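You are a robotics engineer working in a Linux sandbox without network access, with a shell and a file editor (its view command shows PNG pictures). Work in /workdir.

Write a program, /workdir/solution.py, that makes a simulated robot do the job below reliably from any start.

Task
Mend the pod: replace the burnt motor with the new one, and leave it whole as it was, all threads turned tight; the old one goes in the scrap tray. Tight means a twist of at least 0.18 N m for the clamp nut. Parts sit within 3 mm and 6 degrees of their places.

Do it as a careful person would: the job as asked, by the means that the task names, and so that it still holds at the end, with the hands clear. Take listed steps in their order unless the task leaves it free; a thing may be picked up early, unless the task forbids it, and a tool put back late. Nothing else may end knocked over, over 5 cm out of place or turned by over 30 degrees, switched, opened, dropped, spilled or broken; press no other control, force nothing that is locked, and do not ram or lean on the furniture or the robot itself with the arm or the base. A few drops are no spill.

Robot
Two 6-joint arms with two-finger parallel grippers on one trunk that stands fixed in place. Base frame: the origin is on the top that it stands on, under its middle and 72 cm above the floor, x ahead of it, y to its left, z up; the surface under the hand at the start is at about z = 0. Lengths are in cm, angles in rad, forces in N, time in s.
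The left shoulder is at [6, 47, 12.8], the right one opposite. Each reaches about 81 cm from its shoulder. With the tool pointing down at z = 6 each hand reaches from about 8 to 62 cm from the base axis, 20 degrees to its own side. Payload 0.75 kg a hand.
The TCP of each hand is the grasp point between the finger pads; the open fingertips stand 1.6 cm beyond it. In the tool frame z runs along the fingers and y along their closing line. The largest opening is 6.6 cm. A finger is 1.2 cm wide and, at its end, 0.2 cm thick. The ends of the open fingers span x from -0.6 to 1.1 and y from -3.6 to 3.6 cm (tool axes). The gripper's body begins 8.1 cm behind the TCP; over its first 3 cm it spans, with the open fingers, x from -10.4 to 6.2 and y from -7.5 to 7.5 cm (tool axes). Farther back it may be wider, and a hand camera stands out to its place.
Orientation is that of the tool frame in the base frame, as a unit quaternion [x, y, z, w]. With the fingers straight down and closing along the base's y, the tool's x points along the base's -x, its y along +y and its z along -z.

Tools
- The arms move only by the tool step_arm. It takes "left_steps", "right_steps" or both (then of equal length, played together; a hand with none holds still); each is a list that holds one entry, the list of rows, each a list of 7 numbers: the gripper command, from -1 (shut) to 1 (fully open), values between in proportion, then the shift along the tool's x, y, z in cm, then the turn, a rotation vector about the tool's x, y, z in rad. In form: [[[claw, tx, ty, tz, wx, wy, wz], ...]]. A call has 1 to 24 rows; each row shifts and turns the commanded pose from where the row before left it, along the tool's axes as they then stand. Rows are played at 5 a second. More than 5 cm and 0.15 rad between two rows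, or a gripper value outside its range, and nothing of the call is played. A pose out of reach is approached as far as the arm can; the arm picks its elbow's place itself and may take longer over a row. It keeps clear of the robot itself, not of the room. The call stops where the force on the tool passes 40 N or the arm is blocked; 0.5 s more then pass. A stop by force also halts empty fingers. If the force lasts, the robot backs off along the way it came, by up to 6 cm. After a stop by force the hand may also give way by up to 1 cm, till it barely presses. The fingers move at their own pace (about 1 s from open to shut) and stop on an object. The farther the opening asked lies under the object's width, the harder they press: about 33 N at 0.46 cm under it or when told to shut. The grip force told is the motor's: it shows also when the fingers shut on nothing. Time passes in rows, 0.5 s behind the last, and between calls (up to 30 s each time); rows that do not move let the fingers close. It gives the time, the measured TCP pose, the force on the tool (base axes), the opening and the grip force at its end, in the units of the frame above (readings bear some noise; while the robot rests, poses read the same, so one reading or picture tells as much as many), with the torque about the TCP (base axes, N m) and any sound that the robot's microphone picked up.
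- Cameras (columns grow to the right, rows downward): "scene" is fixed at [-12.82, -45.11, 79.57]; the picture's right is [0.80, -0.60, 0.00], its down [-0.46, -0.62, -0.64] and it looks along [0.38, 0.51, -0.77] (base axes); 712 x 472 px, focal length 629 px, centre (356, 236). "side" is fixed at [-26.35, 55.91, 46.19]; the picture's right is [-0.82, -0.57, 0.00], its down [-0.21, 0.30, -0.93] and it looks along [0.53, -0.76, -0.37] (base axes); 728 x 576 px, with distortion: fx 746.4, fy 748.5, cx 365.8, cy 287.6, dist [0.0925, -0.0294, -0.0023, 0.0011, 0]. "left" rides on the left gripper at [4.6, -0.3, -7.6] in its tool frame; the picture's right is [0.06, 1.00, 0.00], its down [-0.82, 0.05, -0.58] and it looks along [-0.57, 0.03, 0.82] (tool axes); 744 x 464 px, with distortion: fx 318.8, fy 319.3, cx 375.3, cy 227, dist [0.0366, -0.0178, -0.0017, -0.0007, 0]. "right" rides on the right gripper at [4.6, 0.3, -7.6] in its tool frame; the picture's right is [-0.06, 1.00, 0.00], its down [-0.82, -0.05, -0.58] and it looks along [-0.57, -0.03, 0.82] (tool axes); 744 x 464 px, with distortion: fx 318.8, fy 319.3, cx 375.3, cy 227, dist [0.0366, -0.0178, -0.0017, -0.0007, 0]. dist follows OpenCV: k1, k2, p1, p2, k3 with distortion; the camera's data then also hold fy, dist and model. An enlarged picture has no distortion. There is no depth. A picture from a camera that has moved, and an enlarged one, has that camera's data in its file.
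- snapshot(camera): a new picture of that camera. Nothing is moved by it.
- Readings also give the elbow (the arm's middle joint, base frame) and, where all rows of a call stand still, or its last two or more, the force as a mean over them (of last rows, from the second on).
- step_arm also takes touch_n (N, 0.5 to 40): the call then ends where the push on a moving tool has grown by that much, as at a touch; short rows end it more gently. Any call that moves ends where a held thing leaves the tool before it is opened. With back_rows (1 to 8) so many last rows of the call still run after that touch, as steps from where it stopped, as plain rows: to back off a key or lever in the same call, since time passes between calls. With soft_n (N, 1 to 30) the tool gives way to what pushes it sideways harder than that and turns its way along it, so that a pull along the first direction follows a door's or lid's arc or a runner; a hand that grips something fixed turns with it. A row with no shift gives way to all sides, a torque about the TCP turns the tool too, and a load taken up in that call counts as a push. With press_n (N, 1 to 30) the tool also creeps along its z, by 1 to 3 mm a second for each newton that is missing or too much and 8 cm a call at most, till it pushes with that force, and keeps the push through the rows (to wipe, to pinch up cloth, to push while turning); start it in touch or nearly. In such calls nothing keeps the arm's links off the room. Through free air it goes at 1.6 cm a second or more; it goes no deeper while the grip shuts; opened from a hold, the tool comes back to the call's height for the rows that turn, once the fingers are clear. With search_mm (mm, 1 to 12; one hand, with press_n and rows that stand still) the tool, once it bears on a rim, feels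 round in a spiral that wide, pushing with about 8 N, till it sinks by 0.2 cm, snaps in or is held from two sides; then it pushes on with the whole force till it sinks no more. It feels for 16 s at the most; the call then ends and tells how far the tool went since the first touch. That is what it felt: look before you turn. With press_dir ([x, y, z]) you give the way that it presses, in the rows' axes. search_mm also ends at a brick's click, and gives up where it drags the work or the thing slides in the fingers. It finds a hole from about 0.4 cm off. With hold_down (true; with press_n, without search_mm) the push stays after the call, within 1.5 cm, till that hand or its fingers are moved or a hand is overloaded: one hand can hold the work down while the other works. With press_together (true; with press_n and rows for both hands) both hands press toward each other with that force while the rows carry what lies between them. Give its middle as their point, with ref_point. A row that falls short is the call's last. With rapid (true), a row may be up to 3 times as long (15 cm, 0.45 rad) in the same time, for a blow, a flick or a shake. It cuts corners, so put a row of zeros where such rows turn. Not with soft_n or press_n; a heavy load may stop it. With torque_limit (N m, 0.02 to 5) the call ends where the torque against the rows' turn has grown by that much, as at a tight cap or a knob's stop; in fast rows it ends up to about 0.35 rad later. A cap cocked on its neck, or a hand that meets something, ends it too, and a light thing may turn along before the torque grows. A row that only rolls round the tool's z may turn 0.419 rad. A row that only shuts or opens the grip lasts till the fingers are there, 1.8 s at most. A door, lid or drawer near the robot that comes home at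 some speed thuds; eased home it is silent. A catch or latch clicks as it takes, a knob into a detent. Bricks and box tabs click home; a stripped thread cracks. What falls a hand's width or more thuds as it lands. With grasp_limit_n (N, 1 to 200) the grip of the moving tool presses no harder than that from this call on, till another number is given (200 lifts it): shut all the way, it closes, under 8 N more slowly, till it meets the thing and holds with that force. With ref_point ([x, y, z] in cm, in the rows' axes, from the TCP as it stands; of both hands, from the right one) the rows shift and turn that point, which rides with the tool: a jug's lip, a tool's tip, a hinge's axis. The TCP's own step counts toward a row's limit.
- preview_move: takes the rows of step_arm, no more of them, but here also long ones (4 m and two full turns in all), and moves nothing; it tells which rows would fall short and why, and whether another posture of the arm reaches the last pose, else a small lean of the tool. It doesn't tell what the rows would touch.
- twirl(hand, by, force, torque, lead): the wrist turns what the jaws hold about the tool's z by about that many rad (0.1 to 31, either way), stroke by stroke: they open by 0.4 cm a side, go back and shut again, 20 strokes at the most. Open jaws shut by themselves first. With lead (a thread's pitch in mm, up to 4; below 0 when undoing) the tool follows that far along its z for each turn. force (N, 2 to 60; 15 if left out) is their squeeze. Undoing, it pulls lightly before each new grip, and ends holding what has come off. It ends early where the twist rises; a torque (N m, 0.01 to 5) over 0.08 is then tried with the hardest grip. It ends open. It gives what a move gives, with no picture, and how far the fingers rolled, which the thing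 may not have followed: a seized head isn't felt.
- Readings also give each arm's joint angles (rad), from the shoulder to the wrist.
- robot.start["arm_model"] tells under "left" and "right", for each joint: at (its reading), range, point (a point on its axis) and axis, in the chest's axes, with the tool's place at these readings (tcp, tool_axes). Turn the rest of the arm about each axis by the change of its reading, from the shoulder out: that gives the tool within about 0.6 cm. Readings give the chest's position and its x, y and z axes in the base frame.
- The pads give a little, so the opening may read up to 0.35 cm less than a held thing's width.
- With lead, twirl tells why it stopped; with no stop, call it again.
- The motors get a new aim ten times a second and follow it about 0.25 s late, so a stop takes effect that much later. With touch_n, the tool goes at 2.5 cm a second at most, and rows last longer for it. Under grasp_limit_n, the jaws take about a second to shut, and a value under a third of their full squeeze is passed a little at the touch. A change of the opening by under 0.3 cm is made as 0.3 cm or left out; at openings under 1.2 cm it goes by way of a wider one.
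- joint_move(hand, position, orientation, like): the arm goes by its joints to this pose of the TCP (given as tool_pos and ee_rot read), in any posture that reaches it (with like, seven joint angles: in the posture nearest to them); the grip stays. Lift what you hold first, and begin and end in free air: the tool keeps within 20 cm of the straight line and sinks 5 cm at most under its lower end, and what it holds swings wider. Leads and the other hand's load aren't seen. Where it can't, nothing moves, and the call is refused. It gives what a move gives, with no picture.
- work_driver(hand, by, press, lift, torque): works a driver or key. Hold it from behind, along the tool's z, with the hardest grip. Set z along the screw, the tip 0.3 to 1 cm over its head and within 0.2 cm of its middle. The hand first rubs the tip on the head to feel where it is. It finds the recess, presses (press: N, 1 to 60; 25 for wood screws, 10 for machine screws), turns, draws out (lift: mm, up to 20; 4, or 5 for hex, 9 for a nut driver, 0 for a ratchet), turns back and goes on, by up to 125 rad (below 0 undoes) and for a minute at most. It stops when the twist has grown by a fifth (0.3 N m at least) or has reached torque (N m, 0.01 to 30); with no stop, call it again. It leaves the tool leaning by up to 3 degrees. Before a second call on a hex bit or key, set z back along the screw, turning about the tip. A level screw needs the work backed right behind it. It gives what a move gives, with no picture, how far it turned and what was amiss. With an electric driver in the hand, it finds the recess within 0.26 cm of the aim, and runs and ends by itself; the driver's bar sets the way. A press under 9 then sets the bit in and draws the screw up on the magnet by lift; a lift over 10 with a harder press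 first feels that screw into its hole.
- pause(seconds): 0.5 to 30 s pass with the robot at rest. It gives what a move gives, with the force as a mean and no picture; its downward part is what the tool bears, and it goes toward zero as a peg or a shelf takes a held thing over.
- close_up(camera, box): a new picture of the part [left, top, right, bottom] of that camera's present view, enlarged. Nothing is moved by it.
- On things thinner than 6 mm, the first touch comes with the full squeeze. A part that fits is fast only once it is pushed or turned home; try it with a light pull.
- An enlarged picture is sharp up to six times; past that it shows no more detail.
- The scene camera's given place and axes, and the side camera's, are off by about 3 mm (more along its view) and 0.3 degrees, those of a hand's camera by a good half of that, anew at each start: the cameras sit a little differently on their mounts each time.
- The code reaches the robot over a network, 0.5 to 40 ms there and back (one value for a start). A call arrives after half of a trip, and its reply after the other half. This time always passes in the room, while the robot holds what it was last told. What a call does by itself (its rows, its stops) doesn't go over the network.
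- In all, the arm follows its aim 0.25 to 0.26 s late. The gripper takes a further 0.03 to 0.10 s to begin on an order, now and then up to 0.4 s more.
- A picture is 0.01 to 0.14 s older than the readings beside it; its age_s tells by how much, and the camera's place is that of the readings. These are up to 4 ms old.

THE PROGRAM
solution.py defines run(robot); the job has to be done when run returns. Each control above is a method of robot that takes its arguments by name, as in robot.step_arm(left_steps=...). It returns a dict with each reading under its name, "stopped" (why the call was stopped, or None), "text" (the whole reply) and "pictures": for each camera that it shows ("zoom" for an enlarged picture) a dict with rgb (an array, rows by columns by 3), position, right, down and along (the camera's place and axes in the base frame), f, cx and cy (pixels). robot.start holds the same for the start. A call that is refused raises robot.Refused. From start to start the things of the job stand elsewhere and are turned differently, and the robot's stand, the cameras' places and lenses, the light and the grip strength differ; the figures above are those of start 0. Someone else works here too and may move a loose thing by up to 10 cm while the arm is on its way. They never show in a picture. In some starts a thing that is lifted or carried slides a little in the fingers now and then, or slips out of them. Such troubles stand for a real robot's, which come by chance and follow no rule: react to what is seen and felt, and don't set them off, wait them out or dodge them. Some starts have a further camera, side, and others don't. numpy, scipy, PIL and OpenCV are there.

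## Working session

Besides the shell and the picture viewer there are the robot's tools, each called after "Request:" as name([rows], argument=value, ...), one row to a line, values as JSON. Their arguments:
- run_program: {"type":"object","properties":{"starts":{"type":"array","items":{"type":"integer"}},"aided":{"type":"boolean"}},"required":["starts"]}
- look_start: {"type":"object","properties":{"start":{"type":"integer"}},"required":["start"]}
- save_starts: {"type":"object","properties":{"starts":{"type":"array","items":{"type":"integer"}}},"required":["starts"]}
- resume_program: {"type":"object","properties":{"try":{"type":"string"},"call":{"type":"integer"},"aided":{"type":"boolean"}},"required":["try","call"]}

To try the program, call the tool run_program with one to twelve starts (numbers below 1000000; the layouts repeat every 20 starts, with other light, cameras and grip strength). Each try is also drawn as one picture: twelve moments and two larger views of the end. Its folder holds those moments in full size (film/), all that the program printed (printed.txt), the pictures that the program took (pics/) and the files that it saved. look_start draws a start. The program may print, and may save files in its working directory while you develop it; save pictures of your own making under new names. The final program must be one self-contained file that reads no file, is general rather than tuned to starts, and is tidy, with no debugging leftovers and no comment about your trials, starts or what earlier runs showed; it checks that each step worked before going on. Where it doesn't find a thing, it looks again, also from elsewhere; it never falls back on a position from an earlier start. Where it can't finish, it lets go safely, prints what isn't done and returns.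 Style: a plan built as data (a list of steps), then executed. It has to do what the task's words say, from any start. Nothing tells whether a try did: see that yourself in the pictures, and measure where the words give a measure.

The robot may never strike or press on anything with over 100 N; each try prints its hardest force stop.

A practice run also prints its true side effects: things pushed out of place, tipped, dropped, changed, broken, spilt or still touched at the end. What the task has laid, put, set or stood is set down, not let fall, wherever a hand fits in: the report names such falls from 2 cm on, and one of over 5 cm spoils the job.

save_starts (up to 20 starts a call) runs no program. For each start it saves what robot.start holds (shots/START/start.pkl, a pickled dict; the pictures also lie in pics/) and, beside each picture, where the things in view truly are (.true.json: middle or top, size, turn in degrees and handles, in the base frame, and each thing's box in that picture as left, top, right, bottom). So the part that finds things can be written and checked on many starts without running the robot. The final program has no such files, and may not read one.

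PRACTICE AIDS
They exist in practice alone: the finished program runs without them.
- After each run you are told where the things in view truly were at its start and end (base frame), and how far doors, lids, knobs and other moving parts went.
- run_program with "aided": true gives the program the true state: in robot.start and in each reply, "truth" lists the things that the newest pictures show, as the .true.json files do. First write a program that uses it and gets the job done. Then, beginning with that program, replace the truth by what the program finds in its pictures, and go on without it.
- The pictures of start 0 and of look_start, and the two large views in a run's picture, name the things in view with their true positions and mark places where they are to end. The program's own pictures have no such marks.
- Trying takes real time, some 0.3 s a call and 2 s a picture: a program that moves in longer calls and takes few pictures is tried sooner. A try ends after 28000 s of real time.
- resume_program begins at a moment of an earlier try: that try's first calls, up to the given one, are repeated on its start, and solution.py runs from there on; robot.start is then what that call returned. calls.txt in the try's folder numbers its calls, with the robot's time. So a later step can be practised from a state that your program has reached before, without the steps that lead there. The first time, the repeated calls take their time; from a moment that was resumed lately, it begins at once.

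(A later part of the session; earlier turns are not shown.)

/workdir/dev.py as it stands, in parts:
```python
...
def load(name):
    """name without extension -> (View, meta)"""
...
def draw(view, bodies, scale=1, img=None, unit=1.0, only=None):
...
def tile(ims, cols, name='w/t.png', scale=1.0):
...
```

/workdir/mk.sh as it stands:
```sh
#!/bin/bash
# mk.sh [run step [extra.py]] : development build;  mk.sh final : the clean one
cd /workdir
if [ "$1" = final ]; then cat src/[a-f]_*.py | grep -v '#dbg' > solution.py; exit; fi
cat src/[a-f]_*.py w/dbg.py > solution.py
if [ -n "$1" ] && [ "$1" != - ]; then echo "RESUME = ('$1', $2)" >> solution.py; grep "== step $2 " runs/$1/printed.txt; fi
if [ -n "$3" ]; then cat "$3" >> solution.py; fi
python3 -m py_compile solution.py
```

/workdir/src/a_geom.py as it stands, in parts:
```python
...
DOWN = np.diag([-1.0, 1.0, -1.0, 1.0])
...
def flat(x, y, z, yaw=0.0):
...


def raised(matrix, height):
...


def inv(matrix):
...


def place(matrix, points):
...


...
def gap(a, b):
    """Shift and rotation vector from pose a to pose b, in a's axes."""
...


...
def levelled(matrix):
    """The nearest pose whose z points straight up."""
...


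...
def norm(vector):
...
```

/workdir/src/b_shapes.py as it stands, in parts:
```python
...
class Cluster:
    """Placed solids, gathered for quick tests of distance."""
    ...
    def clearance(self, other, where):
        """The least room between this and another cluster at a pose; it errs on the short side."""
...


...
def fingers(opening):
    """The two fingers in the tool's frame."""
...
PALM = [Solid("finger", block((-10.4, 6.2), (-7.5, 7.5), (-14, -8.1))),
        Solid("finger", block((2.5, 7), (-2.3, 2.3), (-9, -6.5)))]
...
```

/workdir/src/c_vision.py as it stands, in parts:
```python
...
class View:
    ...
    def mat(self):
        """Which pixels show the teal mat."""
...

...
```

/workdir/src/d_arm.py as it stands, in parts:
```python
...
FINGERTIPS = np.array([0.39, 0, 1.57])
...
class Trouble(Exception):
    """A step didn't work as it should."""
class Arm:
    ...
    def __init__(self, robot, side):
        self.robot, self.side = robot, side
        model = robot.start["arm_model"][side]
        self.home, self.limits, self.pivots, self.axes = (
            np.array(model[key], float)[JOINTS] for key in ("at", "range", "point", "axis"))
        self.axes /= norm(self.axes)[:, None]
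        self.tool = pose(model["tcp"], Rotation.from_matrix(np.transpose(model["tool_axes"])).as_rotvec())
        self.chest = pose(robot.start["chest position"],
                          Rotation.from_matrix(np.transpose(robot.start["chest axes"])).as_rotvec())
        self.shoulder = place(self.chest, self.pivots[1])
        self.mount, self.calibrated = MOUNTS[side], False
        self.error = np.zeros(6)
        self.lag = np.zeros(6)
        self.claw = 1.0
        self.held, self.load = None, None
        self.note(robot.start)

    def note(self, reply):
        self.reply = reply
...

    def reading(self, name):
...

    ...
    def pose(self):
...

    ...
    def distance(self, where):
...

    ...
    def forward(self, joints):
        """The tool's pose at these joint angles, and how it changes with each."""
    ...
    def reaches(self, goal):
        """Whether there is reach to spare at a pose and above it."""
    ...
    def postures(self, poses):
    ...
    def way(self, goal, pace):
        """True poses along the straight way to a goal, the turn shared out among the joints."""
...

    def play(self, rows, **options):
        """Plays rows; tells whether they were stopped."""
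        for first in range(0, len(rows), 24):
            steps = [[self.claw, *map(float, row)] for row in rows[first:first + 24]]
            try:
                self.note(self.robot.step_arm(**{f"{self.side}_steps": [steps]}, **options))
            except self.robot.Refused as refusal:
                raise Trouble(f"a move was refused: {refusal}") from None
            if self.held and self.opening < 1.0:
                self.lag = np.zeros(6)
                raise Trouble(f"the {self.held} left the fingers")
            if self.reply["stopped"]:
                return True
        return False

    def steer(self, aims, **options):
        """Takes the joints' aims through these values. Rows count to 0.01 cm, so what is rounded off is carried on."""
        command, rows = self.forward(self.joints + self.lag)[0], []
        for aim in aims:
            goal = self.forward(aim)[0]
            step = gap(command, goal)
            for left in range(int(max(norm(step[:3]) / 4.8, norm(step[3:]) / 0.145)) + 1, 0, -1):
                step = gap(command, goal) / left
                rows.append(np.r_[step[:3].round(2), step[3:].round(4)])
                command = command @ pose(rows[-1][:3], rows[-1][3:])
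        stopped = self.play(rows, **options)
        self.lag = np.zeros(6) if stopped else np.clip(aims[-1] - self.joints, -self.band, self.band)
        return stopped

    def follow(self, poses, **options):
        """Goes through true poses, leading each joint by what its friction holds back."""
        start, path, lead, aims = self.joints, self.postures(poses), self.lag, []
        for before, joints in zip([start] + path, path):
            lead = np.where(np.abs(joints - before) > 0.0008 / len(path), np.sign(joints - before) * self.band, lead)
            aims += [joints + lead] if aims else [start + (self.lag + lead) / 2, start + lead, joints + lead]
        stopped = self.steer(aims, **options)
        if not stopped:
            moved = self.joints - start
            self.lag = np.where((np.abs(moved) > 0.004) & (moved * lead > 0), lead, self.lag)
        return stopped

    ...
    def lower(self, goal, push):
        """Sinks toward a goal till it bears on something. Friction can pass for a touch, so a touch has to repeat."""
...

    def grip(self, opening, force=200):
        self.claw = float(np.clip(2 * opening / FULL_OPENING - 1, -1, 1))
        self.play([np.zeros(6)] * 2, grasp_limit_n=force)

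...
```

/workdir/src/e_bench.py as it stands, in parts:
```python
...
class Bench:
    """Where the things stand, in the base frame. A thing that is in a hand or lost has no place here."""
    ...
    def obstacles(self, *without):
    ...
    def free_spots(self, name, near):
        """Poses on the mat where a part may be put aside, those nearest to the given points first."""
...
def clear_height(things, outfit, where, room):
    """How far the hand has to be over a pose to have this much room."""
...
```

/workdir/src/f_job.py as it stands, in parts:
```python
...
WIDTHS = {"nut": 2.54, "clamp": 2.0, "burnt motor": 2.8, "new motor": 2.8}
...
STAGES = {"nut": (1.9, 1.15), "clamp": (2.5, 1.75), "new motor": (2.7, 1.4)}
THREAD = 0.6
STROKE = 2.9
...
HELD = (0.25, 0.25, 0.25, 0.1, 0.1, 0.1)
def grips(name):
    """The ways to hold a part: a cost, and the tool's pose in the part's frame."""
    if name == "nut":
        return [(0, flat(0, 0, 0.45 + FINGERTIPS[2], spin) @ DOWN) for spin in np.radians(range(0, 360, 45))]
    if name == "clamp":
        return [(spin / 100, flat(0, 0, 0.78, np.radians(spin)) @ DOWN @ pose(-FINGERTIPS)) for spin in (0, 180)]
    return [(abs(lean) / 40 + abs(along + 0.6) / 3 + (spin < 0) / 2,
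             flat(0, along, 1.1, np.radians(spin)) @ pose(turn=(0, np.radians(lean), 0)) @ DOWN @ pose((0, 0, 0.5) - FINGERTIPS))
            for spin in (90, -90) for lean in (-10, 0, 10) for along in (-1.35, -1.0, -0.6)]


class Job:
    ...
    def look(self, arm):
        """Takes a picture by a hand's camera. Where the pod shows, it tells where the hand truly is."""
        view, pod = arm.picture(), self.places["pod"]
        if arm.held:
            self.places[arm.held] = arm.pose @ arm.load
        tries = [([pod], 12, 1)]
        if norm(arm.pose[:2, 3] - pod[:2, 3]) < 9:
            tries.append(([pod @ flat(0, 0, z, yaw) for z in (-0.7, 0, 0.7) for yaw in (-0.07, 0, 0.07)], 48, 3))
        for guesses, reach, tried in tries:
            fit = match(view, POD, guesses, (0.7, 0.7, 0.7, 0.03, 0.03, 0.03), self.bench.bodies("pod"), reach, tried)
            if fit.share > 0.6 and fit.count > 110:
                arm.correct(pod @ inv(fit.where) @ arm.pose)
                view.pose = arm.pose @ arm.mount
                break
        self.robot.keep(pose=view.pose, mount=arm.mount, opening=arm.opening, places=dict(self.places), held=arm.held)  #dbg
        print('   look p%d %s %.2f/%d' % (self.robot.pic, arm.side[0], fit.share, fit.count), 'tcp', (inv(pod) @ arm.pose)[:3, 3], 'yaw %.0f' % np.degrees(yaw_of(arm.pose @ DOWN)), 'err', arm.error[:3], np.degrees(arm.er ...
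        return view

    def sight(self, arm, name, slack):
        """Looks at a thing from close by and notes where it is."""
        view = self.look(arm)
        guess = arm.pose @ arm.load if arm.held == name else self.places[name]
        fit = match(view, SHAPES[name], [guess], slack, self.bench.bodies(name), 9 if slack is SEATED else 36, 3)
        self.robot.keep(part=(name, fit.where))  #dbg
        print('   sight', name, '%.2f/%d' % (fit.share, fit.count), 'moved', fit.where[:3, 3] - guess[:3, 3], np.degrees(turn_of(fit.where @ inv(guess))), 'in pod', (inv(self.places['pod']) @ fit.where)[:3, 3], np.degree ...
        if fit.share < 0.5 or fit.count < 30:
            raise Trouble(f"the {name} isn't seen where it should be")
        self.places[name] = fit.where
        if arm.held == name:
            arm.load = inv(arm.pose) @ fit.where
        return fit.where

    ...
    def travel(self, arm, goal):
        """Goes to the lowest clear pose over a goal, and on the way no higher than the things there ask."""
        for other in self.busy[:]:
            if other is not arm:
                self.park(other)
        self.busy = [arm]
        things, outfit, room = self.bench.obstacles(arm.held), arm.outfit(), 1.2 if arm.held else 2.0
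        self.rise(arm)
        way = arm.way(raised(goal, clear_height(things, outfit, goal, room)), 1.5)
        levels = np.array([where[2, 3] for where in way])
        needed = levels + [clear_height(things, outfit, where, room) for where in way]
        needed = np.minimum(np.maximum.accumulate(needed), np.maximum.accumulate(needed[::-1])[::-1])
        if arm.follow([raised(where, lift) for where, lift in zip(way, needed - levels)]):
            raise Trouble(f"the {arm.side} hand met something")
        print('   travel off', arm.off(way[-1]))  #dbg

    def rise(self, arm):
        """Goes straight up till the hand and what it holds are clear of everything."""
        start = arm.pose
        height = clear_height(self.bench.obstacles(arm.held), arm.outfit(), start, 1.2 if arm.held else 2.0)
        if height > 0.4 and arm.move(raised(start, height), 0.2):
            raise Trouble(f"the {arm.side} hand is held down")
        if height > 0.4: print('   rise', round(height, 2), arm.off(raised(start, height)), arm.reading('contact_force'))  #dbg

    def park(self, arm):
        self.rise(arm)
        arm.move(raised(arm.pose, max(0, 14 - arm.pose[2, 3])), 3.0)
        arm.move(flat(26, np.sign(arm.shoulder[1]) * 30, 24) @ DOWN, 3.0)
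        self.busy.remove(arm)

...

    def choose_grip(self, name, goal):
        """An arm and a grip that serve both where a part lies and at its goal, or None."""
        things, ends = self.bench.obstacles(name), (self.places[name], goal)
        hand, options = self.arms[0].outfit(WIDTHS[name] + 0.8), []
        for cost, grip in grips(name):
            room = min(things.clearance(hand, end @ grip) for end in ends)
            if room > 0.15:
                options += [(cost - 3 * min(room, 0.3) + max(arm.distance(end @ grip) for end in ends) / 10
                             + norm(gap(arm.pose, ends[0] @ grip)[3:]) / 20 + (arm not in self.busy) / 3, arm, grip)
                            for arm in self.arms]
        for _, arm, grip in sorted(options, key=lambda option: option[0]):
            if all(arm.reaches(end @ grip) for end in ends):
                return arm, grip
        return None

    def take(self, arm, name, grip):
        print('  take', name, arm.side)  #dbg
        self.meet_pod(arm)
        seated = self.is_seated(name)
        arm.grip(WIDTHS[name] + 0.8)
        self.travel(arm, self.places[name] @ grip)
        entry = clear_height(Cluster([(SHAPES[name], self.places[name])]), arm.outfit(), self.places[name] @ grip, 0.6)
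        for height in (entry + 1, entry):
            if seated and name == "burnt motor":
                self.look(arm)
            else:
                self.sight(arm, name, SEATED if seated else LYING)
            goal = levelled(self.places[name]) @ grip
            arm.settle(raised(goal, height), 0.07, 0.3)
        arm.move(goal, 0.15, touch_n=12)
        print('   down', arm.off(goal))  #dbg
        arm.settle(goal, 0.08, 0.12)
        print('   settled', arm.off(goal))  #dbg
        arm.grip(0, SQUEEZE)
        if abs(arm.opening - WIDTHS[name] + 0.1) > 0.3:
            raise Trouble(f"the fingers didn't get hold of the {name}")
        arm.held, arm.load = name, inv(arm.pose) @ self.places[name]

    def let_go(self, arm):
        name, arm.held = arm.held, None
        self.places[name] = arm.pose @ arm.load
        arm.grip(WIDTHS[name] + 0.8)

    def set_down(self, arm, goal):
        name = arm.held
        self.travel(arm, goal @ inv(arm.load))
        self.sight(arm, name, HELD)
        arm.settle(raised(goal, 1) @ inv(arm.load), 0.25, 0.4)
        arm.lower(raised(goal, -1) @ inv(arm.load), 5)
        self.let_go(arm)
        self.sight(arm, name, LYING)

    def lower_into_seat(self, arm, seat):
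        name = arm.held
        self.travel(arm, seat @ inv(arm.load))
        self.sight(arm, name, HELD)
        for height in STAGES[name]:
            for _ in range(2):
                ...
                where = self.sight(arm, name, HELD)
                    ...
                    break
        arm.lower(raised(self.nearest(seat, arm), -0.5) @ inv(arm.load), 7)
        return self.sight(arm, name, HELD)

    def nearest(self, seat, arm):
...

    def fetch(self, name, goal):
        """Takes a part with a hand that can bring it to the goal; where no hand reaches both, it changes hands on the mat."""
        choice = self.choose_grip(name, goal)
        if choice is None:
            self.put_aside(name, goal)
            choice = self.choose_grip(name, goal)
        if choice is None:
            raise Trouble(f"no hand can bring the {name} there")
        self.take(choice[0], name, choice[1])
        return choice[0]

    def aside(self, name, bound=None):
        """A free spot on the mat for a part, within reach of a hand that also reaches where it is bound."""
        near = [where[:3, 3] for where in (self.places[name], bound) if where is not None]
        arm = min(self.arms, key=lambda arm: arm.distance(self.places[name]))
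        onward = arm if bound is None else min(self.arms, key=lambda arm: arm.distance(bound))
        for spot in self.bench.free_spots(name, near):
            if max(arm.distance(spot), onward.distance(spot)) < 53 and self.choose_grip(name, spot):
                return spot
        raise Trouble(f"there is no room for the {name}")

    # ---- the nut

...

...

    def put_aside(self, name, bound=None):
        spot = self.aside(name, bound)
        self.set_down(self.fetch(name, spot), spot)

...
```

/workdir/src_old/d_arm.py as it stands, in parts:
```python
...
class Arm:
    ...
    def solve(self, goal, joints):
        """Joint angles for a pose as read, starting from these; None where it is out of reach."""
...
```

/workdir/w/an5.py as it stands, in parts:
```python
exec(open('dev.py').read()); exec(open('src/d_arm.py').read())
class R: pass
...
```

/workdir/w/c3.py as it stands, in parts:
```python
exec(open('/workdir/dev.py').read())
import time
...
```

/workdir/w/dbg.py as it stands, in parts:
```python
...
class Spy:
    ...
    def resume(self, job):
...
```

```bash
cd /workdir && python3 - <<'E'
s=open('src/d_arm.py').read()
s=s.replace('''        self.lag = np.zeros(6)
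        self.claw = 1.0
        self.held, self.load = None, None
        self.note(robot.start)
''','''        self.claw = 1.0
        self.held, self.load = None, None
        self.note(robot.start)
        self.aim = self.joints
''')
a=s.index('    def play(self'); b=s.index('    def grip(self')
s=s[:a]+'''    def play(self, rows, **options):
        """Plays rows; tells whether they were stopped."""
        for first in range(0, len(rows), 24):
            steps = [[self.claw, *map(float, row)] for row in rows[first:first + 24]]
            try:
                self.note(self.robot.step_arm(**{f"{self.side}_steps": [steps]}, **options))
            except self.robot.Refused as refusal:
                raise Trouble(f"a move was refused: {refusal}") from None
            if self.reply["stopped"]:
                self.aim = self.joints
            if self.held and self.opening < 1.0:
                raise Trouble(f"the {self.held} left the fingers")
            if self.reply["stopped"]:
                return True
        return False

    def steer(self, aims):
        """Takes the joints' aims through these values. Rows count to 0.01 cm, so what is rounded off is carried on."""
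        command, rows = self.forward(self.aim)[0], []
        for aim in aims:
            goal = self.forward(aim)[0]
            step = gap(command, goal)
            for left in range(int(max(norm(step[:3]) / 4.8, norm(step[3:]) / 0.145)) + 1, 0, -1):
                step = gap(command, goal) / left
                rows.append(np.r_[step[:3].round(2), step[3:].round(4)])
                command = command @ pose(rows[-1][:3], rows[-1][3:])
        if self.play(rows):
            raise Trouble(f"the {self.side} hand met something")
        self.aim = aims[-1]

    def follow(self, poses):
        """Goes through true poses in free air, leading each joint by what its friction holds back."""
        start, path, lead, aims = self.joints, self.postures(poses), self.aim - self.joints, []
        for before, joints in zip([start] + path, path):
            lead = np.where(np.abs(joints - before) > 0.0008 / len(path), np.sign(joints - before) * self.band, lead)
            aims += [joints + lead] if aims else [(self.aim + start + lead) / 2, start + lead, joints + lead]
        self.steer(aims)
        moved, lag = self.joints - start, np.clip(self.aim - self.joints, -self.band, self.band)
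        self.aim = self.joints + np.where((np.abs(moved) > 0.004) & (moved * lead > 0), lead, lag)

    def move(self, goal, pace=0.2):
        self.follow(self.way(goal, pace))

    def off(self, goal, point=FINGERTIPS):
        """How far a point of the tool is from where the goal puts it."""
        return place(self.pose, point) - place(goal, point)

    def slopes(self, point):
        """How a point of the tool moves with each joint."""
        tool, slopes = self.forward(self.joints)
        return slopes[:3] + np.cross(slopes[3:].T, tool[:3, :3] @ point).T

    def nudge(self, step):
        """Changes the joints' aims a little, and slowly, since quick rows shake the arm; tells how far they moved."""
        start, count = self.joints, int(np.abs(step).max() / 0.004) + 1
        self.steer([self.aim + step * (number + 1) / count for number in range(count)])
        return self.joints - start

    def settle(self, goal, level=0.05, height=0.15, point=FINGERTIPS):
        """Brings a point of the tool to within level sideways and height upright of where the goal puts it.

        The last millimetres are left to elbow and wrist, which stick least.
        """
        for _ in range(3):
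            shift = self.off(goal, point)
            if norm(shift[:2]) < 0.3 and abs(shift[2]) < max(0.3, height) and norm(gap(self.pose, goal)[3:]) < 0.025:
                break
            self.move(goal)
        moved = np.zeros(6)
        for _ in range(10):
            shift, roll = self.off(goal, point), gap(self.pose, goal)[5]
            if norm(shift[:2]) < level and abs(shift[2]) < height and abs(roll) < 0.012:
                break
            slopes, step = self.slopes(point), np.zeros(6)
            if abs(shift[2]) > 0.7 * height:
                step[2] = np.clip(-shift[2] / slopes[2, 2], -0.02, 0.02)
            step[3:5] = np.linalg.solve(slopes[:2, 3:5], -shift[:2] - slopes[:2, 2] * step[2])
            step[5] = roll * (abs(roll) > 0.006)
            moved = self.nudge(0.8 * step + 0.0015 * np.sign(step) * ((np.abs(step) > 0.0012) & (moved * step <= 0)))

    def glide(self, goal, point=FINGERTIPS, push=0.35):
        """Goes straight up or down to a goal in short steps; tells whether it got there.

        It gives up where it is held back, with the aim about push beyond the tool. Until the shoulder has got over
        its friction it moves alone, since the wrist's share of a step would drag the tool sideways.
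        """
        sense = -np.sign(self.off(goal, point)[2])
        lever = self.slopes(point)[2, 1]
        sliding = (self.aim - self.joints)[1] * np.sign(lever) * sense > 0.8 * self.band[1]
        for _ in range(40):
            shift, band = self.off(goal, point), self.band
            if -sense * shift[2] < 0.07:
                return True
            ahead = ((self.aim - self.joints)[1] * np.sign(lever) * sense - band[1]) * abs(lever)
            if ahead > push:
                return False
            rise, step = sense * min(abs(shift[2]), 0.3), np.zeros(6)
            if sliding:
                step = self.postures([raised(goal, shift[2] + rise)])[0] - self.postures([raised(goal, shift[2])])[0]
                slopes = self.slopes(point)
                step[3:5] -= 0.5 * np.linalg.solve(slopes[:2, 3:5], np.clip(shift[:2], -0.15, 0.15))
                slack = np.sign(step) * band - (self.aim - self.joints)
                step += slack * (slack * step > 0) * (np.abs(step) > 0.0008)
            else:
                step[1] = sense * max(-ahead, 0.2) / lever
            sliding = self.nudge(step)[1] * lever * sense > 0.06
            print('      glide', sliding, 'off', self.off(goal, point), 'lag', (self.aim - self.joints) * 1000, 'band %.1f' % (band[1] * 1000), self.reading('contact_force'))  #dbg
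        return False

    def relax(self):
        """Takes back whatever the aims lead by beyond the friction, so that the tool no longer presses."""
        lag = self.aim - self.joints
        self.nudge(np.clip(lag, -0.7 * self.band, 0.7 * self.band) - lag)

    def roll(self, angle, pace=0.3, **options):
        """Turns the tool about its own z; tells whether it was stopped."""
        count, aim = int(abs(angle) / pace) + 1, self.aim
        stopped = self.play([[0, 0, 0, 0, 0, round(angle / count, 4)]] * count, **options)
        self.aim = np.r_[aim[:5], self.joints[5] if stopped else aim[5] + angle]
        return stopped

'''+s[b:]
open('src/d_arm.py','w').write(s)

s=open('src/f_job.py').read()
s=s.replace('''        if arm.follow([raised(where, lift) for where, lift in zip(way, needed - levels)]):
            raise Trouble(f"the {arm.side} hand met something")
''','''        arm.follow([raised(where, lift) for where, lift in zip(way, needed - levels)])
''')
a=s.index('    def rise(self'); b=s.index('    def park(self')
s=s[:a]+'''    def rise(self, arm):
        """Goes straight up till the hand and what it holds are clear of everything."""
        things, outfit, start = self.bench.obstacles(arm.held), arm.outfit(), arm.pose
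        tight, height = (clear_height(things, outfit, start, room) for room in (0.45, 1.2 if arm.held else 2.0))
        if tight > 0 and not arm.glide(raised(start, min(tight, 1.5)), push=0.6):
            raise Trouble(f"the {arm.side} hand is held down")
        if arm.off(raised(start, height))[2] < -0.4:
            arm.move(raised(start, height), 0.3)
        if height > 0.4: print('   rise', round(height, 2), arm.off(raised(start, height)), arm.reading('contact_force'))  #dbg

'''+s[b:]
s=s.replace('for lean in (-10, 0, 10) for','for lean in range(-30, 31, 10) for')
a=s.index('    def choose_grip(self'); b=s.index('    def take(self')
s=s[:a]+'''    def choose_grip(self, name, *ends):
        """An arm and a grip for a part that serve at both ends of its way, or None."""
        things, hand, options = self.bench.obstacles(name), Cluster([(fingers(WIDTHS[name] + 0.8) + PALM, np.eye(4))]), []
        for cost, grip in grips(name):
            room = min(things.clearance(hand, end @ grip) for end in ends)
            for arm in self.arms:
                reach = max(arm.distance(end @ grip @ WRIST) for end in ends)
                if room > 0.15 and reach < 60:
                    cost_here = cost - 3 * min(room, 0.3) + max(reach - 48, 0) / 8 + (arm not in self.busy) / 3
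                    options.append((cost_here + norm(gap(arm.pose, ends[0] @ grip)[3:]) / 20, arm, grip))
        for _, arm, grip in sorted(options, key=lambda option: option[0]):
            if all(arm.reaches(end @ grip) for end in ends):
                return arm, grip
        return None

'''+s[b:]
s=s.replace('''        arm.move(goal, 0.15, touch_n=12)
        print('   down', arm.off(goal))  #dbg
        arm.settle(goal, 0.08, 0.12)
''','''        if not arm.glide(goal):
            raise Trouble(f"the fingers don't get down beside the {name}")
        arm.settle(goal, 0.08, 0.2)
''')
s=s.replace('''        arm.lower(raised(goal, -1) @ inv(arm.load), 5)
''','''        arm.glide(raised(goal, -1.5) @ inv(arm.load), arm.load[:3, 3])
''')
s=s.replace('''        arm.lower(raised(self.nearest(seat, arm), -0.5) @ inv(arm.load), 7)
''','''        arm.glide(raised(self.nearest(seat, arm), -0.8) @ inv(arm.load), arm.load[:3, 3], 0.45)
''')
s=s.replace('''        name, arm.held = arm.held, None
''','''        arm.relax()
        name, arm.held = arm.held, None
''')
a=s.index('    def fetch(self'); b=s.index('    # ---- the nut')
s=s[:a]+'''    def fetch(self, name, goal):
        """Takes a part with a hand that can bring it to the goal; where no hand can, it goes by way of the mat."""
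        if not self.choose_grip(name, self.places[name], goal):
            self.put_aside(name, goal)
        choice = self.choose_grip(name, self.places[name], goal)
        if not choice:
            raise Trouble(f"no hand can bring the {name} there")
        self.take(choice[0], name, choice[1])
        return choice[0]

    def aside(self, name, *bound):
        """A free spot on the mat that a part can be brought to, and from there to where it is bound."""
        ends = [self.places[name], *bound]
        for spot in self.bench.free_spots(name, [end[:3, 3] for end in ends]):
            if all(self.choose_grip(name, end, spot) for end in ends):
                return spot
        raise Trouble(f"there is no room for the {name}")

'''+s[b:]
s=s.replace('''    def put_aside(self, name, bound=None):
        spot = self.aside(name, bound)''','''    def put_aside(self, name, *bound):
        spot = self.aside(name, *bound)''')
s=s.replace('''THREAD = 0.6''','''WRIST = pose((0, 0, -20))
THREAD = 0.6''')
s=s.replace('''        guess = arm.pose @ arm.load if arm.held == name else self.places[name]
''','''        guess = arm.pose @ arm.load if arm.held == name else self.places[name]
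        guess = guess if slack is HELD else levelled(guess)
''')
s=s.replace('''            if arm.held:
                self.let_go(arm)
''','''            arm.held = None
''')
open('src/f_job.py','w').write(s)
E
./mk.sh
```

```text
(no output)
```

Request:
run_program(starts=[0], aided=true)

```text
start 0: the program ran to its end; ended at 270 s after 186 calls; force stops 0; side effects: dp burnt is still touched; picture: runs/016_start0/film.png
truly, at the start (base frame, cm): new motor middle [19.9, -24.5, 3.1], turned 0.0 degrees; motor clamp middle [23.7, -6.0, 6.3], turned -90.0 degrees; clamp nut middle [26.5, -6.0, 6.9], turned -90.0 degrees; burnt motor middle [23.7, -6.6, 4.5], turned -90.0 degrees; scrap tray top [23.2, 13.5, 2.4], turned -90.0 degrees; scrap tray middle [23.2, 13.5, 3.2], turned -90.0 degrees; drive pod base middle [25.7, -5.9, 5.4], turned -90.0 degrees; teal work board middle [27.7, -6.0, 1.5], turned -90.0 degrees; pod leaflet middle [54.4, -6.0, 13.3], turned -90.0 degrees
truly, at the end (base frame, cm): new motor middle [19.9, -24.5, 3.1], turned 0.0 degrees; motor clamp middle [33.5, -16.4, 2.7], turned -90.0 degrees; clamp nut middle [34.4, -9.9, 2.8], turned -93.0 degrees; burnt motor middle [23.0, 13.4, 4.2], turned -88.0 degrees; scrap tray top [23.2, 13.5, 2.4], turned -90.0 degrees; scrap tray middle [23.2, 13.5, 3.2], turned -90.0 degrees; drive pod base middle [25.7, -5.8, 5.4], turned -90.0 degrees; teal work board middle [27.7, -6.0, 1.5], turned -90.0 degrees; pod leaflet middle [54.4, -6.0, 13.3], turned -90.0 degrees
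.3 -2.7 17.6]
   look p156 r 0.00/0 tcp [ 10.25 -10.44   2.23] yaw 0 err [-0.26 -0.54  0.  ] [ 0.32  2.13 -0.28] w 2.78
   sight clamp 0.90/158 moved [ 0. -0.  0.] [-0.22  0.24  0.  ] in pod [  9.87 -10.45  -0.04] [-0.22  0.24  0.05] | true [  9.8 -10.4   0.7] yaw 0.0 tilt 0
== step 3 lay the burnt motor in the scrap tray (call 156, 225 s, real 155 s)
  take burnt motor right
   rise 2.58 [-0.26 -0.19 -0.1 ] [-0.4  0.4 -3.1]
   travel off [ 0.22 -0.04  0.13]
   look p160 r 0.90/180 tcp [ 0.42 -1.79  8.47] yaw 90 err [-0.06 -0.5   0.09] [ 0.79  1.37 -0.32] w 3.58
   look p166 r 0.90/211 tcp [-0.03 -1.77  6.21] yaw 90 err [-0.12 -0.56  0.13] [ 0.92  0.83 -0.7 ] w 3.58
      glide True off [ 0.03 -0.04  1.39] lag [ 2.03 20.05  4.95 -0.16 -3.57 -0.35] band 18.2 [0.  0.8 3.3]
      glide True off [ 0.04 -0.06  1.05] lag [ 2.04 20.98  5.9   3.77 -3.55 -1.63] band 18.2 [-0.1  0.5  1.3]
      glide True off [ 0.07 -0.05  0.82] lag [ 2.07 20.02  6.67 11.8  -5.35 -7.88] band 18.2 [0.4 0.1 2. ]
      glide True off [ 0.11 -0.01  0.55] lag [ 2.07 21.12  8.37 14.47 -5.41 -8.93] band 18.2 [0.  0.6 2. ]
      glide True off [-0.02  0.01  0.12] lag [  4.11  14.31  11.96   6.77 -12.18  -0.2 ] band 18.2 [-0.1 -0.8  2.6]
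      glide False off [-0.08 -0.03 -0.11] lag [ 4.11 19.63  8.32 -0.06 -8.74  5.25] band 18.2 [0.3 0.6 2.5]
   settled [-0.04 -0.05 -0.13]
      glide False off [-0.01 -0.02 -1.49] lag [  4.11 -18.17   0.4    1.82  -7.6    3.25] band 18.2 [-0.3  0.5 -3.9]
      glide True off [-0.01 -0.06 -1.3 ] lag [  4.11 -17.79   2.4    8.82 -14.6   -3.75] band 18.2 [-0.2  0.3 -4.4]
      glide True off [-0.02 -0.18 -0.99] lag [  4.09 -15.41  -7.47   6.13  -0.79   2.41] band 18.1 [-0.3 -1.1 -3.5]
      glide True off [-0.02 -0.16 -0.64] lag [  4.08 -17.27  -6.08   3.74  -0.23   5.03] band 18.1 [-0.1  0.3 -4. ]
      glide True off [ 0.02 -0.1  -0.2 ] lag [  4.07 -17.18  -2.78   5.87  -4.22   1.8 ] band 18.1 [-0.2 -0.4 -3.6]
      glide True off [-0.  -0.1  0.2] lag [  4.06 -11.15  -5.59  12.44   0.62  -4.33] band 18.1 [ 1.5  0.3 -4.4]
   rise 3.96 [ 0.23 -0.17  0.15] [ 0.5 -0.8 -2.8]
   travel off [-0.25 -0.18 -0.5 ]
   look p186 r 0.00/0 tcp [-0.8  18.2   3.25] yaw 91 err [-0.12 -0.56  0.13] [ 0.92  0.83 -0.7 ] w 2.69
   sight burnt motor 0.43/66 moved [-0.06 -0.04  0.  ] [-0.38 -0.51  0.4 ] in pod [-0.82 19.31  1.09] [-1.03 -0.3   0.88] | true [-0.7 19.4  2.2] yaw 2.0 tilt 1
Not done: lay the burnt motor in the scrap tray (the burnt motor isn't seen where it should be)
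```

```bash
cd /workdir && grep -n -A70 "sight nut" runs/016_start0/printed.txt | sed -n '20,90p' | cut -c1-200; cat > w/show.py <<'E'
exec(open('/workdir/dev.py').read())
import sys
run=sys.argv[1]; ims=[]
for n in sys.argv[2:]:
    v,d=load('runs/%s/p%04d'%(run,int(n))); b=Bench()
    if 'pose' not in d: ims.append(v.raw[:,:,::-1].copy()); continue
    b.places=dict(d['places'])
    if 'part' in d: b.places[d['part'][0]]=d['part'][1]
    bodies=[(g,inv(d['pose'])@w) for g,w in b.bodies()]+[(fingers(d['opening']),inv(d['mount']))]
    im=draw(v,bodies,1.25); cv2.putText(im,n,(10,30),0,1,(0,255,255),2); ims.append(im)
tile(ims,2 if len(ims)>1 else 1)
E
python3 w/show.py 016_start0 160 166 186 156
```

```text
32-   stroke [ 0.02 -0.05  0.01] [-1.4 -2.7  0. ] [0.09 0.   0.01] 2.5
33-   look p97 r 0.75/241 tcp [ 2.82 -0.02  6.81] yaw -129 err [-0.32 -0.55  0.02] [ 0.27  1.95 -0.23] w 2.46
34:   sight nut 0.74/50 moved [ 0.04 -0.06 -0.02] [-1.63  0.3  -0.59] in pod [ 2.84 -0.02  4.76] [-1.71  0.3  -0.41] | true [2.9 0.  5.6] yaw 162.0 tilt 1
35-      glide False off [ 0.02  0.06 -0.7 ] lag [  1.   -19.39   4.19  -1.91  -6.34  10.  ] band 19.4 [-2.6 -3.9 -1.9]
36-      glide False off [-0.01  0.06 -0.61] lag [  1.   -23.68   7.19  -1.91 -11.34  10.  ] band 19.4 [ 0.4 -0.1 -1.7]
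37-      glide True off [ 0.01  0.09 -0.57] lag [  1.   -25.98   7.19  -1.91 -10.34  10.  ] band 19.4 [ 0.8  2.4 -2. ]
38-      glide True off [ 0.01  0.03 -0.09] lag [  0.99 -22.04  -4.54  -0.48   3.63   9.69] band 19.4 [-0.2 -0.5 -3.2]
39-      glide False off [0.03 0.07 0.09] lag [  0.99 -22.93  -1.75  -0.4   -0.05   9.6 ] band 19.4 [ 0.   0.2 -3. ]
40-   rise 1.55 [-0.03 -0.05 -0.03] [ 0.3  0.7 -3.5]
41-   look p104 r 0.77/265 tcp [ 2.77 -0.07  8.3 ] yaw -128 err [-0.34 -0.55 -0.01] [ 0.22  2.1  -0.06] w 2.46
42:   sight nut 0.61/35 moved [-0.01 -0.02 -0.05] [-0.01 -0.72 -0.67] in pod [ 2.79 -0.1   6.2 ] [-1.81 -0.41 -0.5 ] | true [ 2.8 -0.1  7.1] yaw 163.0 tilt 1
43-   travel off [0.05 0.05 0.12]
44-   look p107 r 0.38/19 tcp [10.76 -3.88  3.42] yaw 66 err [-0.34 -0.55 -0.01] [ 0.22  2.1  -0.06] w 2.46
45:   sight nut 0.79/67 moved [0.03 0.02 0.01] [ 0.98 -1.21 -1.06] in pod [10.78 -3.9   1.33] [   1.25    1.21 -167.33] | true [10.8 -3.9  2.2] yaw -3.0 tilt 1
46-      glide True off [ 0.1  -0.02  2.5 ] lag [-2.   17.63  4.25  1.29  0.19 -4.55] band 19.8 [0.1 0.6 2.2]
47-      glide True off [-0.03  0.07  1.94] lag [-2.   16.67  2.15 -1.8   1.83 -4.09] band 19.8 [-0.8 -0.8  0.9]
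48-      glide True off [-0.05  0.04  1.56] lag [-2.   18.82  3.93 -4.73  1.99 -3.64] band 19.8 [0.3 0.4 0.6]
49-      glide True off [-0.04  0.03  1.4 ] lag [-2.   21.88  4.8  -6.61 -6.82 -3.18] band 19.7 [-1.6 -1.9  9.6]
50-      glide False off [-0.02  0.04  1.4 ] lag [ -1.99  26.06   8.76  -8.15 -12.68  -2.73] band 19.7 [-2.6 -3.4 12.7]
51-      glide False off [-0.01  0.06  1.4 ] lag [ -2.99  30.3    8.76  -3.15 -11.68  -3.73] band 19.7 [-3.6 -2.2 13.3]
52-   look p116 r 0.30/12 tcp [10.7  -3.86  2.01] yaw 66 err [-0.34 -0.55 -0.01] [ 0.22  2.1  -0.06] w 3.36
53:   sight nut 0.64/57 moved [-0.   -0.04  0.06] [ 0.14 -0.13 -2.73] in pod [10.7  -3.93 -0.03] [   0.22    0.19 -170.16] | true [10.7 -3.9  0.8] yaw -3.0 tilt 0
54-== step 2 take the clamp off (call 116, 172 s, real 121 s)
55-  take clamp right
56-      glide True off [-0.03 -0.04 -1.49] lag [ -3.4  -17.77   2.5   -0.1   -0.1   -4.1 ] band 19.8 [ 0.5  0.7 -2. ]
57-      glide True off [-0.01 -0.02 -1.29] lag [ -3.39 -19.98  -5.74  -0.02   4.75  -4.59] band 19.8 [-0.8 -0.1 -3.8]
58-      glide False off [ 0.04  0.02 -0.99] lag [ -3.38 -23.17  -2.54   0.24   1.14  -5.1 ] band 19.8 [-0.6  0.1 -2.9]
59-      glide True off [ 0.1   0.11 -0.65] lag [ -3.38 -21.45  -0.54   0.24   1.14  -5.1 ] band 19.8 [ 1.7  1.8 -1.3]
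60-      glide True off [ 0.05  0.   -0.32] lag [ -3.38 -18.47  -9.05   0.9    4.37  -5.61] band 19.8 [-0.3 -0.4 -2.8]
61-      glide True off [ 0.05  0.04 -0.  ] lag [ -3.39 -20.74  -6.22   4.1    4.13  -6.14] band 19.8 [ 0.  -0.7 -3.6]
62-   rise 3.17 [-0.07  0.09 -0.02] [ 0.6  0.5 -3.4]
63-   travel off [0.14 0.08 0.01]
64-   look p126 r 0.91/289 tcp [0.58 0.08 8.57] yaw -0 err [-0.27 -0.54 -0.01] [ 0.29  2.17 -0.25] w 2.75
65-   sight clamp 0.90/111 moved [0.04 0.02 0.01] [-0.18 -0.01  0.2 ] in pod [0.04 0.02 3.61] [-0.18 -0.01  0.2 ] | true [0.1 0.  4.3] yaw 0.0 tilt 0
66-   look p132 r 0.88/281 tcp [0.45 0.01 7.98] yaw 1 err [-0.26 -0.54  0.  ] [ 0.32  2.13 -0.28] w 2.75
67-   sight clamp 0.92/118 moved [ 0.01 -0.   -0.02] [-0.11 -0.    0.11] in pod [0.05 0.01 3.59] [-0.11 -0.    0.31] | true [0.1 0.  4.3] yaw 0.0 tilt 0
68-      glide True off [-0.02 -0.04  1.08] lag [-2.   20.14  5.5   3.18 -7.12 -2.62] band 19.0 [0.4 0.8 1.5]
69-      glide True off [-0.01 -0.04  0.64] lag [-2.01 16.4   4.91  1.04 -5.9  -4.24] band 18.9 [ 0.1 -0.1  1.4]
70-      glide True off [ 0.02 -0.03  0.23] lag [-2.   19.3   2.27  1.13 -3.55 -3.87] band 18.9 [0.5 0.8 1.8]
71-      glide False off [-0.06 -0.25 -0.17] lag [-2.   21.99 -5.03  1.84  1.25 -3.58] band 19.0 [0.8 1.  1.7]
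72-   settled [ 0.01  0.06 -0.14]
73-      glide True off [-0.01  0.01 -1.33] lag [  2.   -15.99  -7.24  -2.26  -1.27  -0.58] band 19.0 [ 0.7  2.1 -1.2]
74-      glide True off [-0.05 -0.06 -0.85] lag [  2.   -13.49 -10.31  -4.37   2.63  -1.89] band 19.0 [-0.3  0.8 -3.1]
75-      glide True off [ 0.02 -0.05 -0.39] lag [  2.   -15.25  -8.66  -2.85  -0.04  -2.21] band 19.0 [ 0.2 -0.3 -3.2]
76-      glide True off [-0.04  0.01  0.04] lag [  2.   -17.14  -9.19   2.07   1.93  -2.53] band 19.0 [-0.7  1.  -3. ]
77-   rise 2.71 [-0.05 -0.15 -0.23] [ 0.3  0.3 -2.3]
78-   travel off [-0.1   0.28  0.07]
79-   look p147 r 0.00/0 tcp [10.33 -9.7   3.59] yaw -0 err [-0.26 -0.54  0.  ] [ 0.32  2.13 -0.28] w 1.89
80-   sight clamp 0.89/136 moved [ 0.03  0.05 -0.03] [ 0.11  0.34 -0.27] in pod [ 9.91 -9.69  1.35] [ 0.35  0.91 -0.42] | true [10.  -9.6  2.1] yaw 0.0 tilt 1
81-      glide False off [-0.01 -0.33  2.23] lag [ 2.   17.65 -4.   -0.    3.    3.  ] band 17.7 [0.9 1.1 0.5]
82-      glide True off [-0.09 -0.42  1.98] lag [ 2.   16.43 -6.   -0.    1.    3.  ] band 17.6 [-0.9 -1.8  0.1]
83-      glide True off [-0.14 -0.46  1.51] lag [ 1.98 17.38 -1.19  0.52  0.45  3.34] band 17.5 [0.5 0.4 1.7]
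84-      glide False off [-0.12 -0.44  1.46] lag [  1.96  22.45   6.64   0.13 -11.13   3.69] band 17.5 [ 0.3 -0.4 15. ]
85-      glide False off [-0.12 -0.43  1.46] lag [  1.96  29.23   4.64   2.13 -10.13   3.69] band 17.5 [-1.3 -2.7 17.6]
86-   look p156 r 0.00/0 tcp [ 10.25 -10.44   2.23] yaw 0 err [-0.26 -0.54  0.  ] [ 0.32  2.13 -0.28] w 2.78
87-   sight clamp 0.90/158 moved [ 0. -0.  0.] [-0.22  0.24  0.  ] in pod [  9.87 -10.45  -0.04] [-0.22  0.24  0.05] | true [  9.8 -10.4   0.7] yaw 0.0 tilt 0
88-== step 3 lay the burnt motor in the scrap tray (call 156, 225 s, real 155 s)
89-  take burnt motor right
90-   rise 2.58 [-0.26 -0.19 -0.1 ] [-0.4  0.4 -3.1]
91-   travel off [ 0.22 -0.04  0.13]
92-   look p160 r 0.90/180 tcp [ 0.42 -1.79  8.47] yaw 90 err [-0.06 -0.5   0.09] [ 0.79  1.37 -0.32] w 3.58
93-   look p166 r 0.90/211 tcp [-0.03 -1.77  6.21] yaw 90 err [-0.12 -0.56  0.13] [ 0.92  0.83 -0.7 ] w 3.58
94-      glide True off [ 0.03 -0.04  1.39] lag [ 2.03 20.05  4.95 -0.16 -3.57 -0.35] band 18.2 [0.  0.8 3.3]
95-      glide True off [ 0.04 -0.06  1.05] lag [ 2.04 20.98  5.9   3.77 -3.55 -1.63] band 18.2 [-0.1  0.5  1.3]
96-      glide True off [ 0.07 -0.05  0.82] lag [ 2.07 20.02  6.67 11.8  -5.35 -7.88] band 18.2 [0.4 0.1 2. ]
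97-      glide True off [ 0.11 -0.01  0.55] lag [ 2.07 21.12  8.37 14.47 -5.41 -8.93] band 18.2 [0.  0.6 2. ]
98-      glide True off [-0.02  0.01  0.12] lag [  4.11  14.31  11.96   6.77 -12.18  -0.2 ] band 18.2 [-0.1 -0.8  2.6]
99-      glide False off [-0.08 -0.03 -0.11] lag [ 4.11 19.63  8.32 -0.06 -8.74  5.25] band 18.2 [0.3 0.6 2.5]
100-   settled [-0.04 -0.05 -0.13]
101-      glide False off [-0.01 -0.02 -1.49] lag [  4.11 -18.17   0.4    1.82  -7.6    3.25] band 18.2 [-0.3  0.5 -3.9]
102-      glide True off [-0.01 -0.06 -1.3 ] lag [  4.11 -17.79   2.4    8.82 -14.6   -3.75] band 18.2 [-0.2  0.3 -4.4]
```

View /workdir/w/t.png

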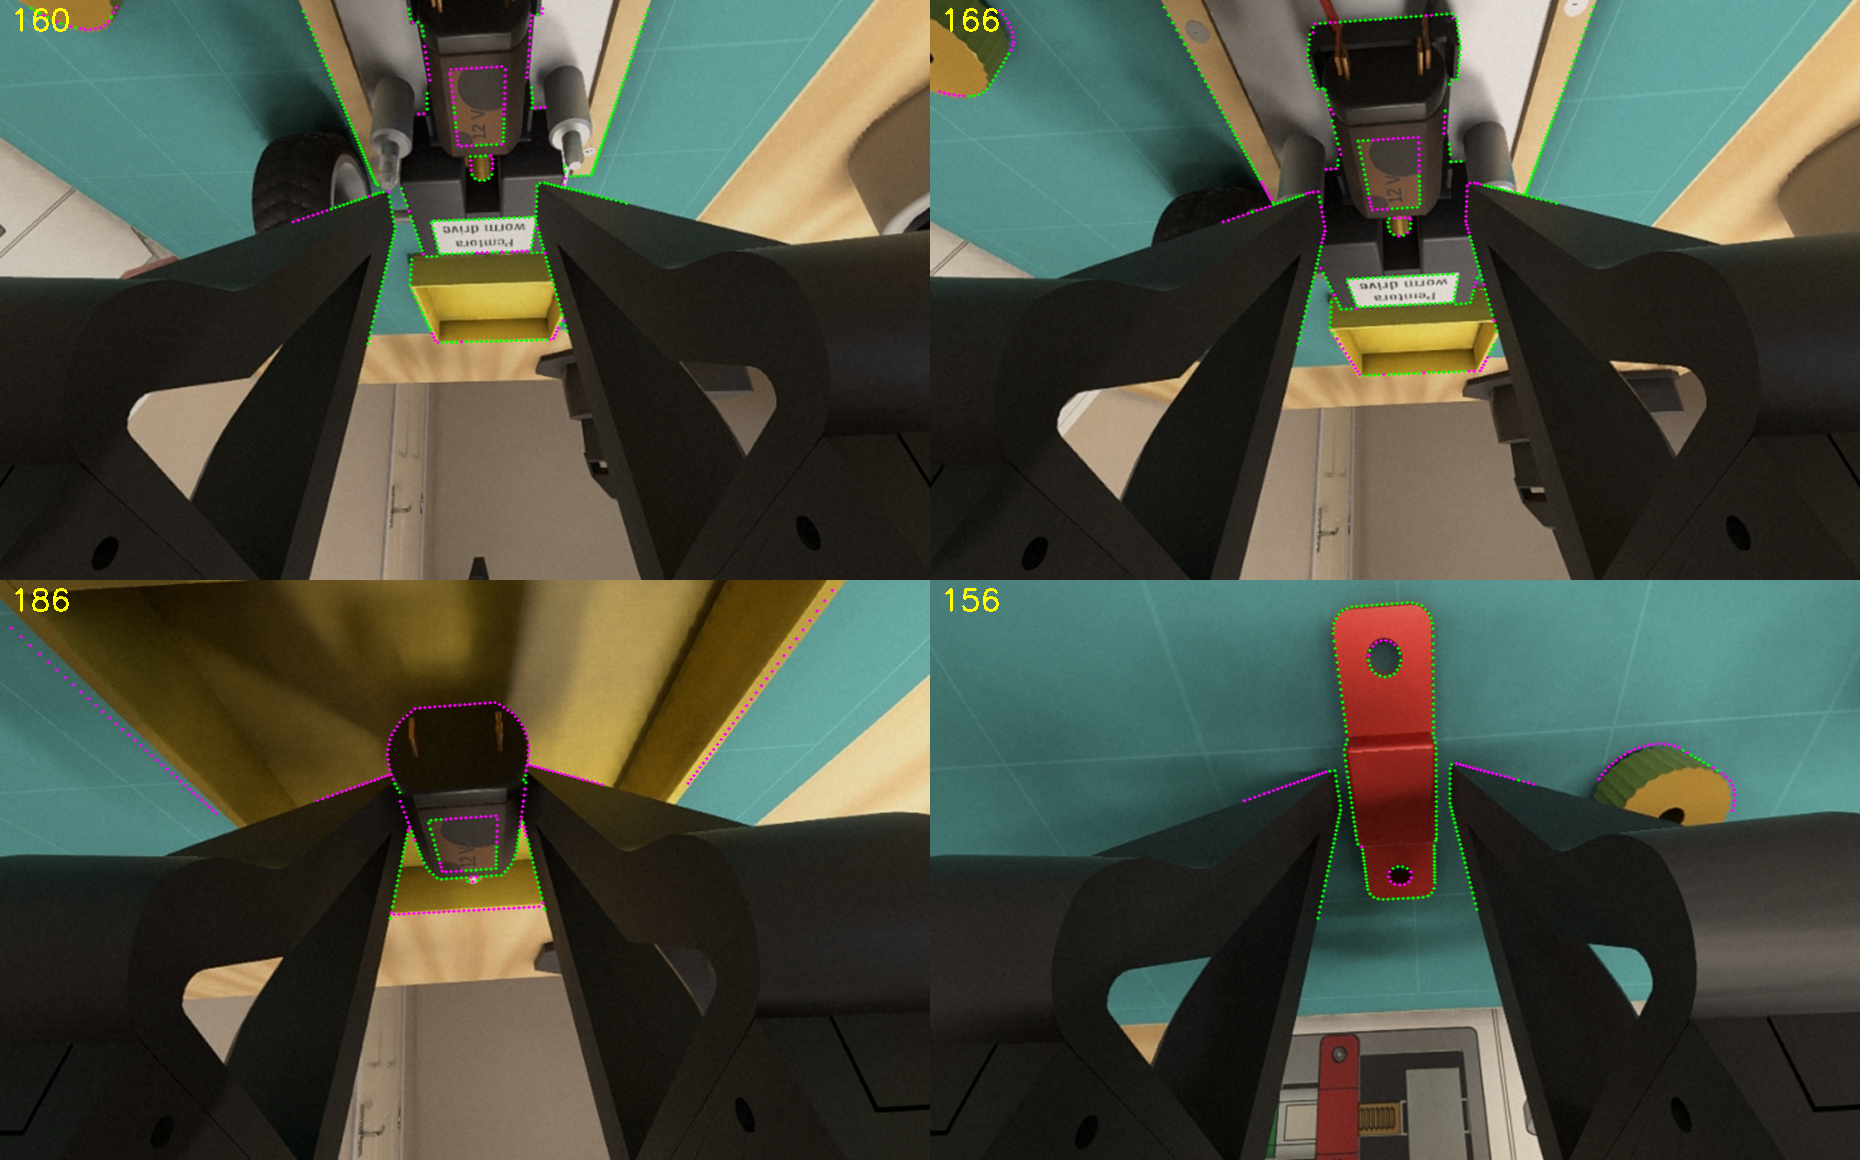

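```bash
cd /workdir && cat > w/e12.py <<'E'
def run(robot):
    robot = Spy(robot); job = Job(robot); robot.resume(job); a = job.arms[1]; job.rise(a)
    for name, goal in (('vert', flat(26, -4, 12, 0) @ DOWN), ('lean', flat(24, -6, 13, np.pi/2) @ pose(turn=(0, -0.35, 0)) @ DOWN)):
        job.travel(a, raised(goal, 5))
        for rows in (1, 2, 6, 15):
            a.move(raised(goal, 4), 1.0); a.move(raised(goal, 3), 0.15); out = []
            top = a.pose
            for k in range(9):
                p0 = a.pose; step = a.postures([raised(p0, -0.3)])[0] - a.joints; q0 = a.joints
                a.steer([a.aim + step * (i + 1) / rows for i in range(rows)])
                out.append(np.r_[a.off(top)[:2], a.off(p0)[2], (a.joints - q0 - step) * 1000])
            print(name, rows, 'step', step * 1000); print(np.array(out))
E
./mk.sh 016_start0 3 w/e12.py
```

```text
== step 3 lay the burnt motor in the scrap tray (call 156, 225 s, real 155 s)
```

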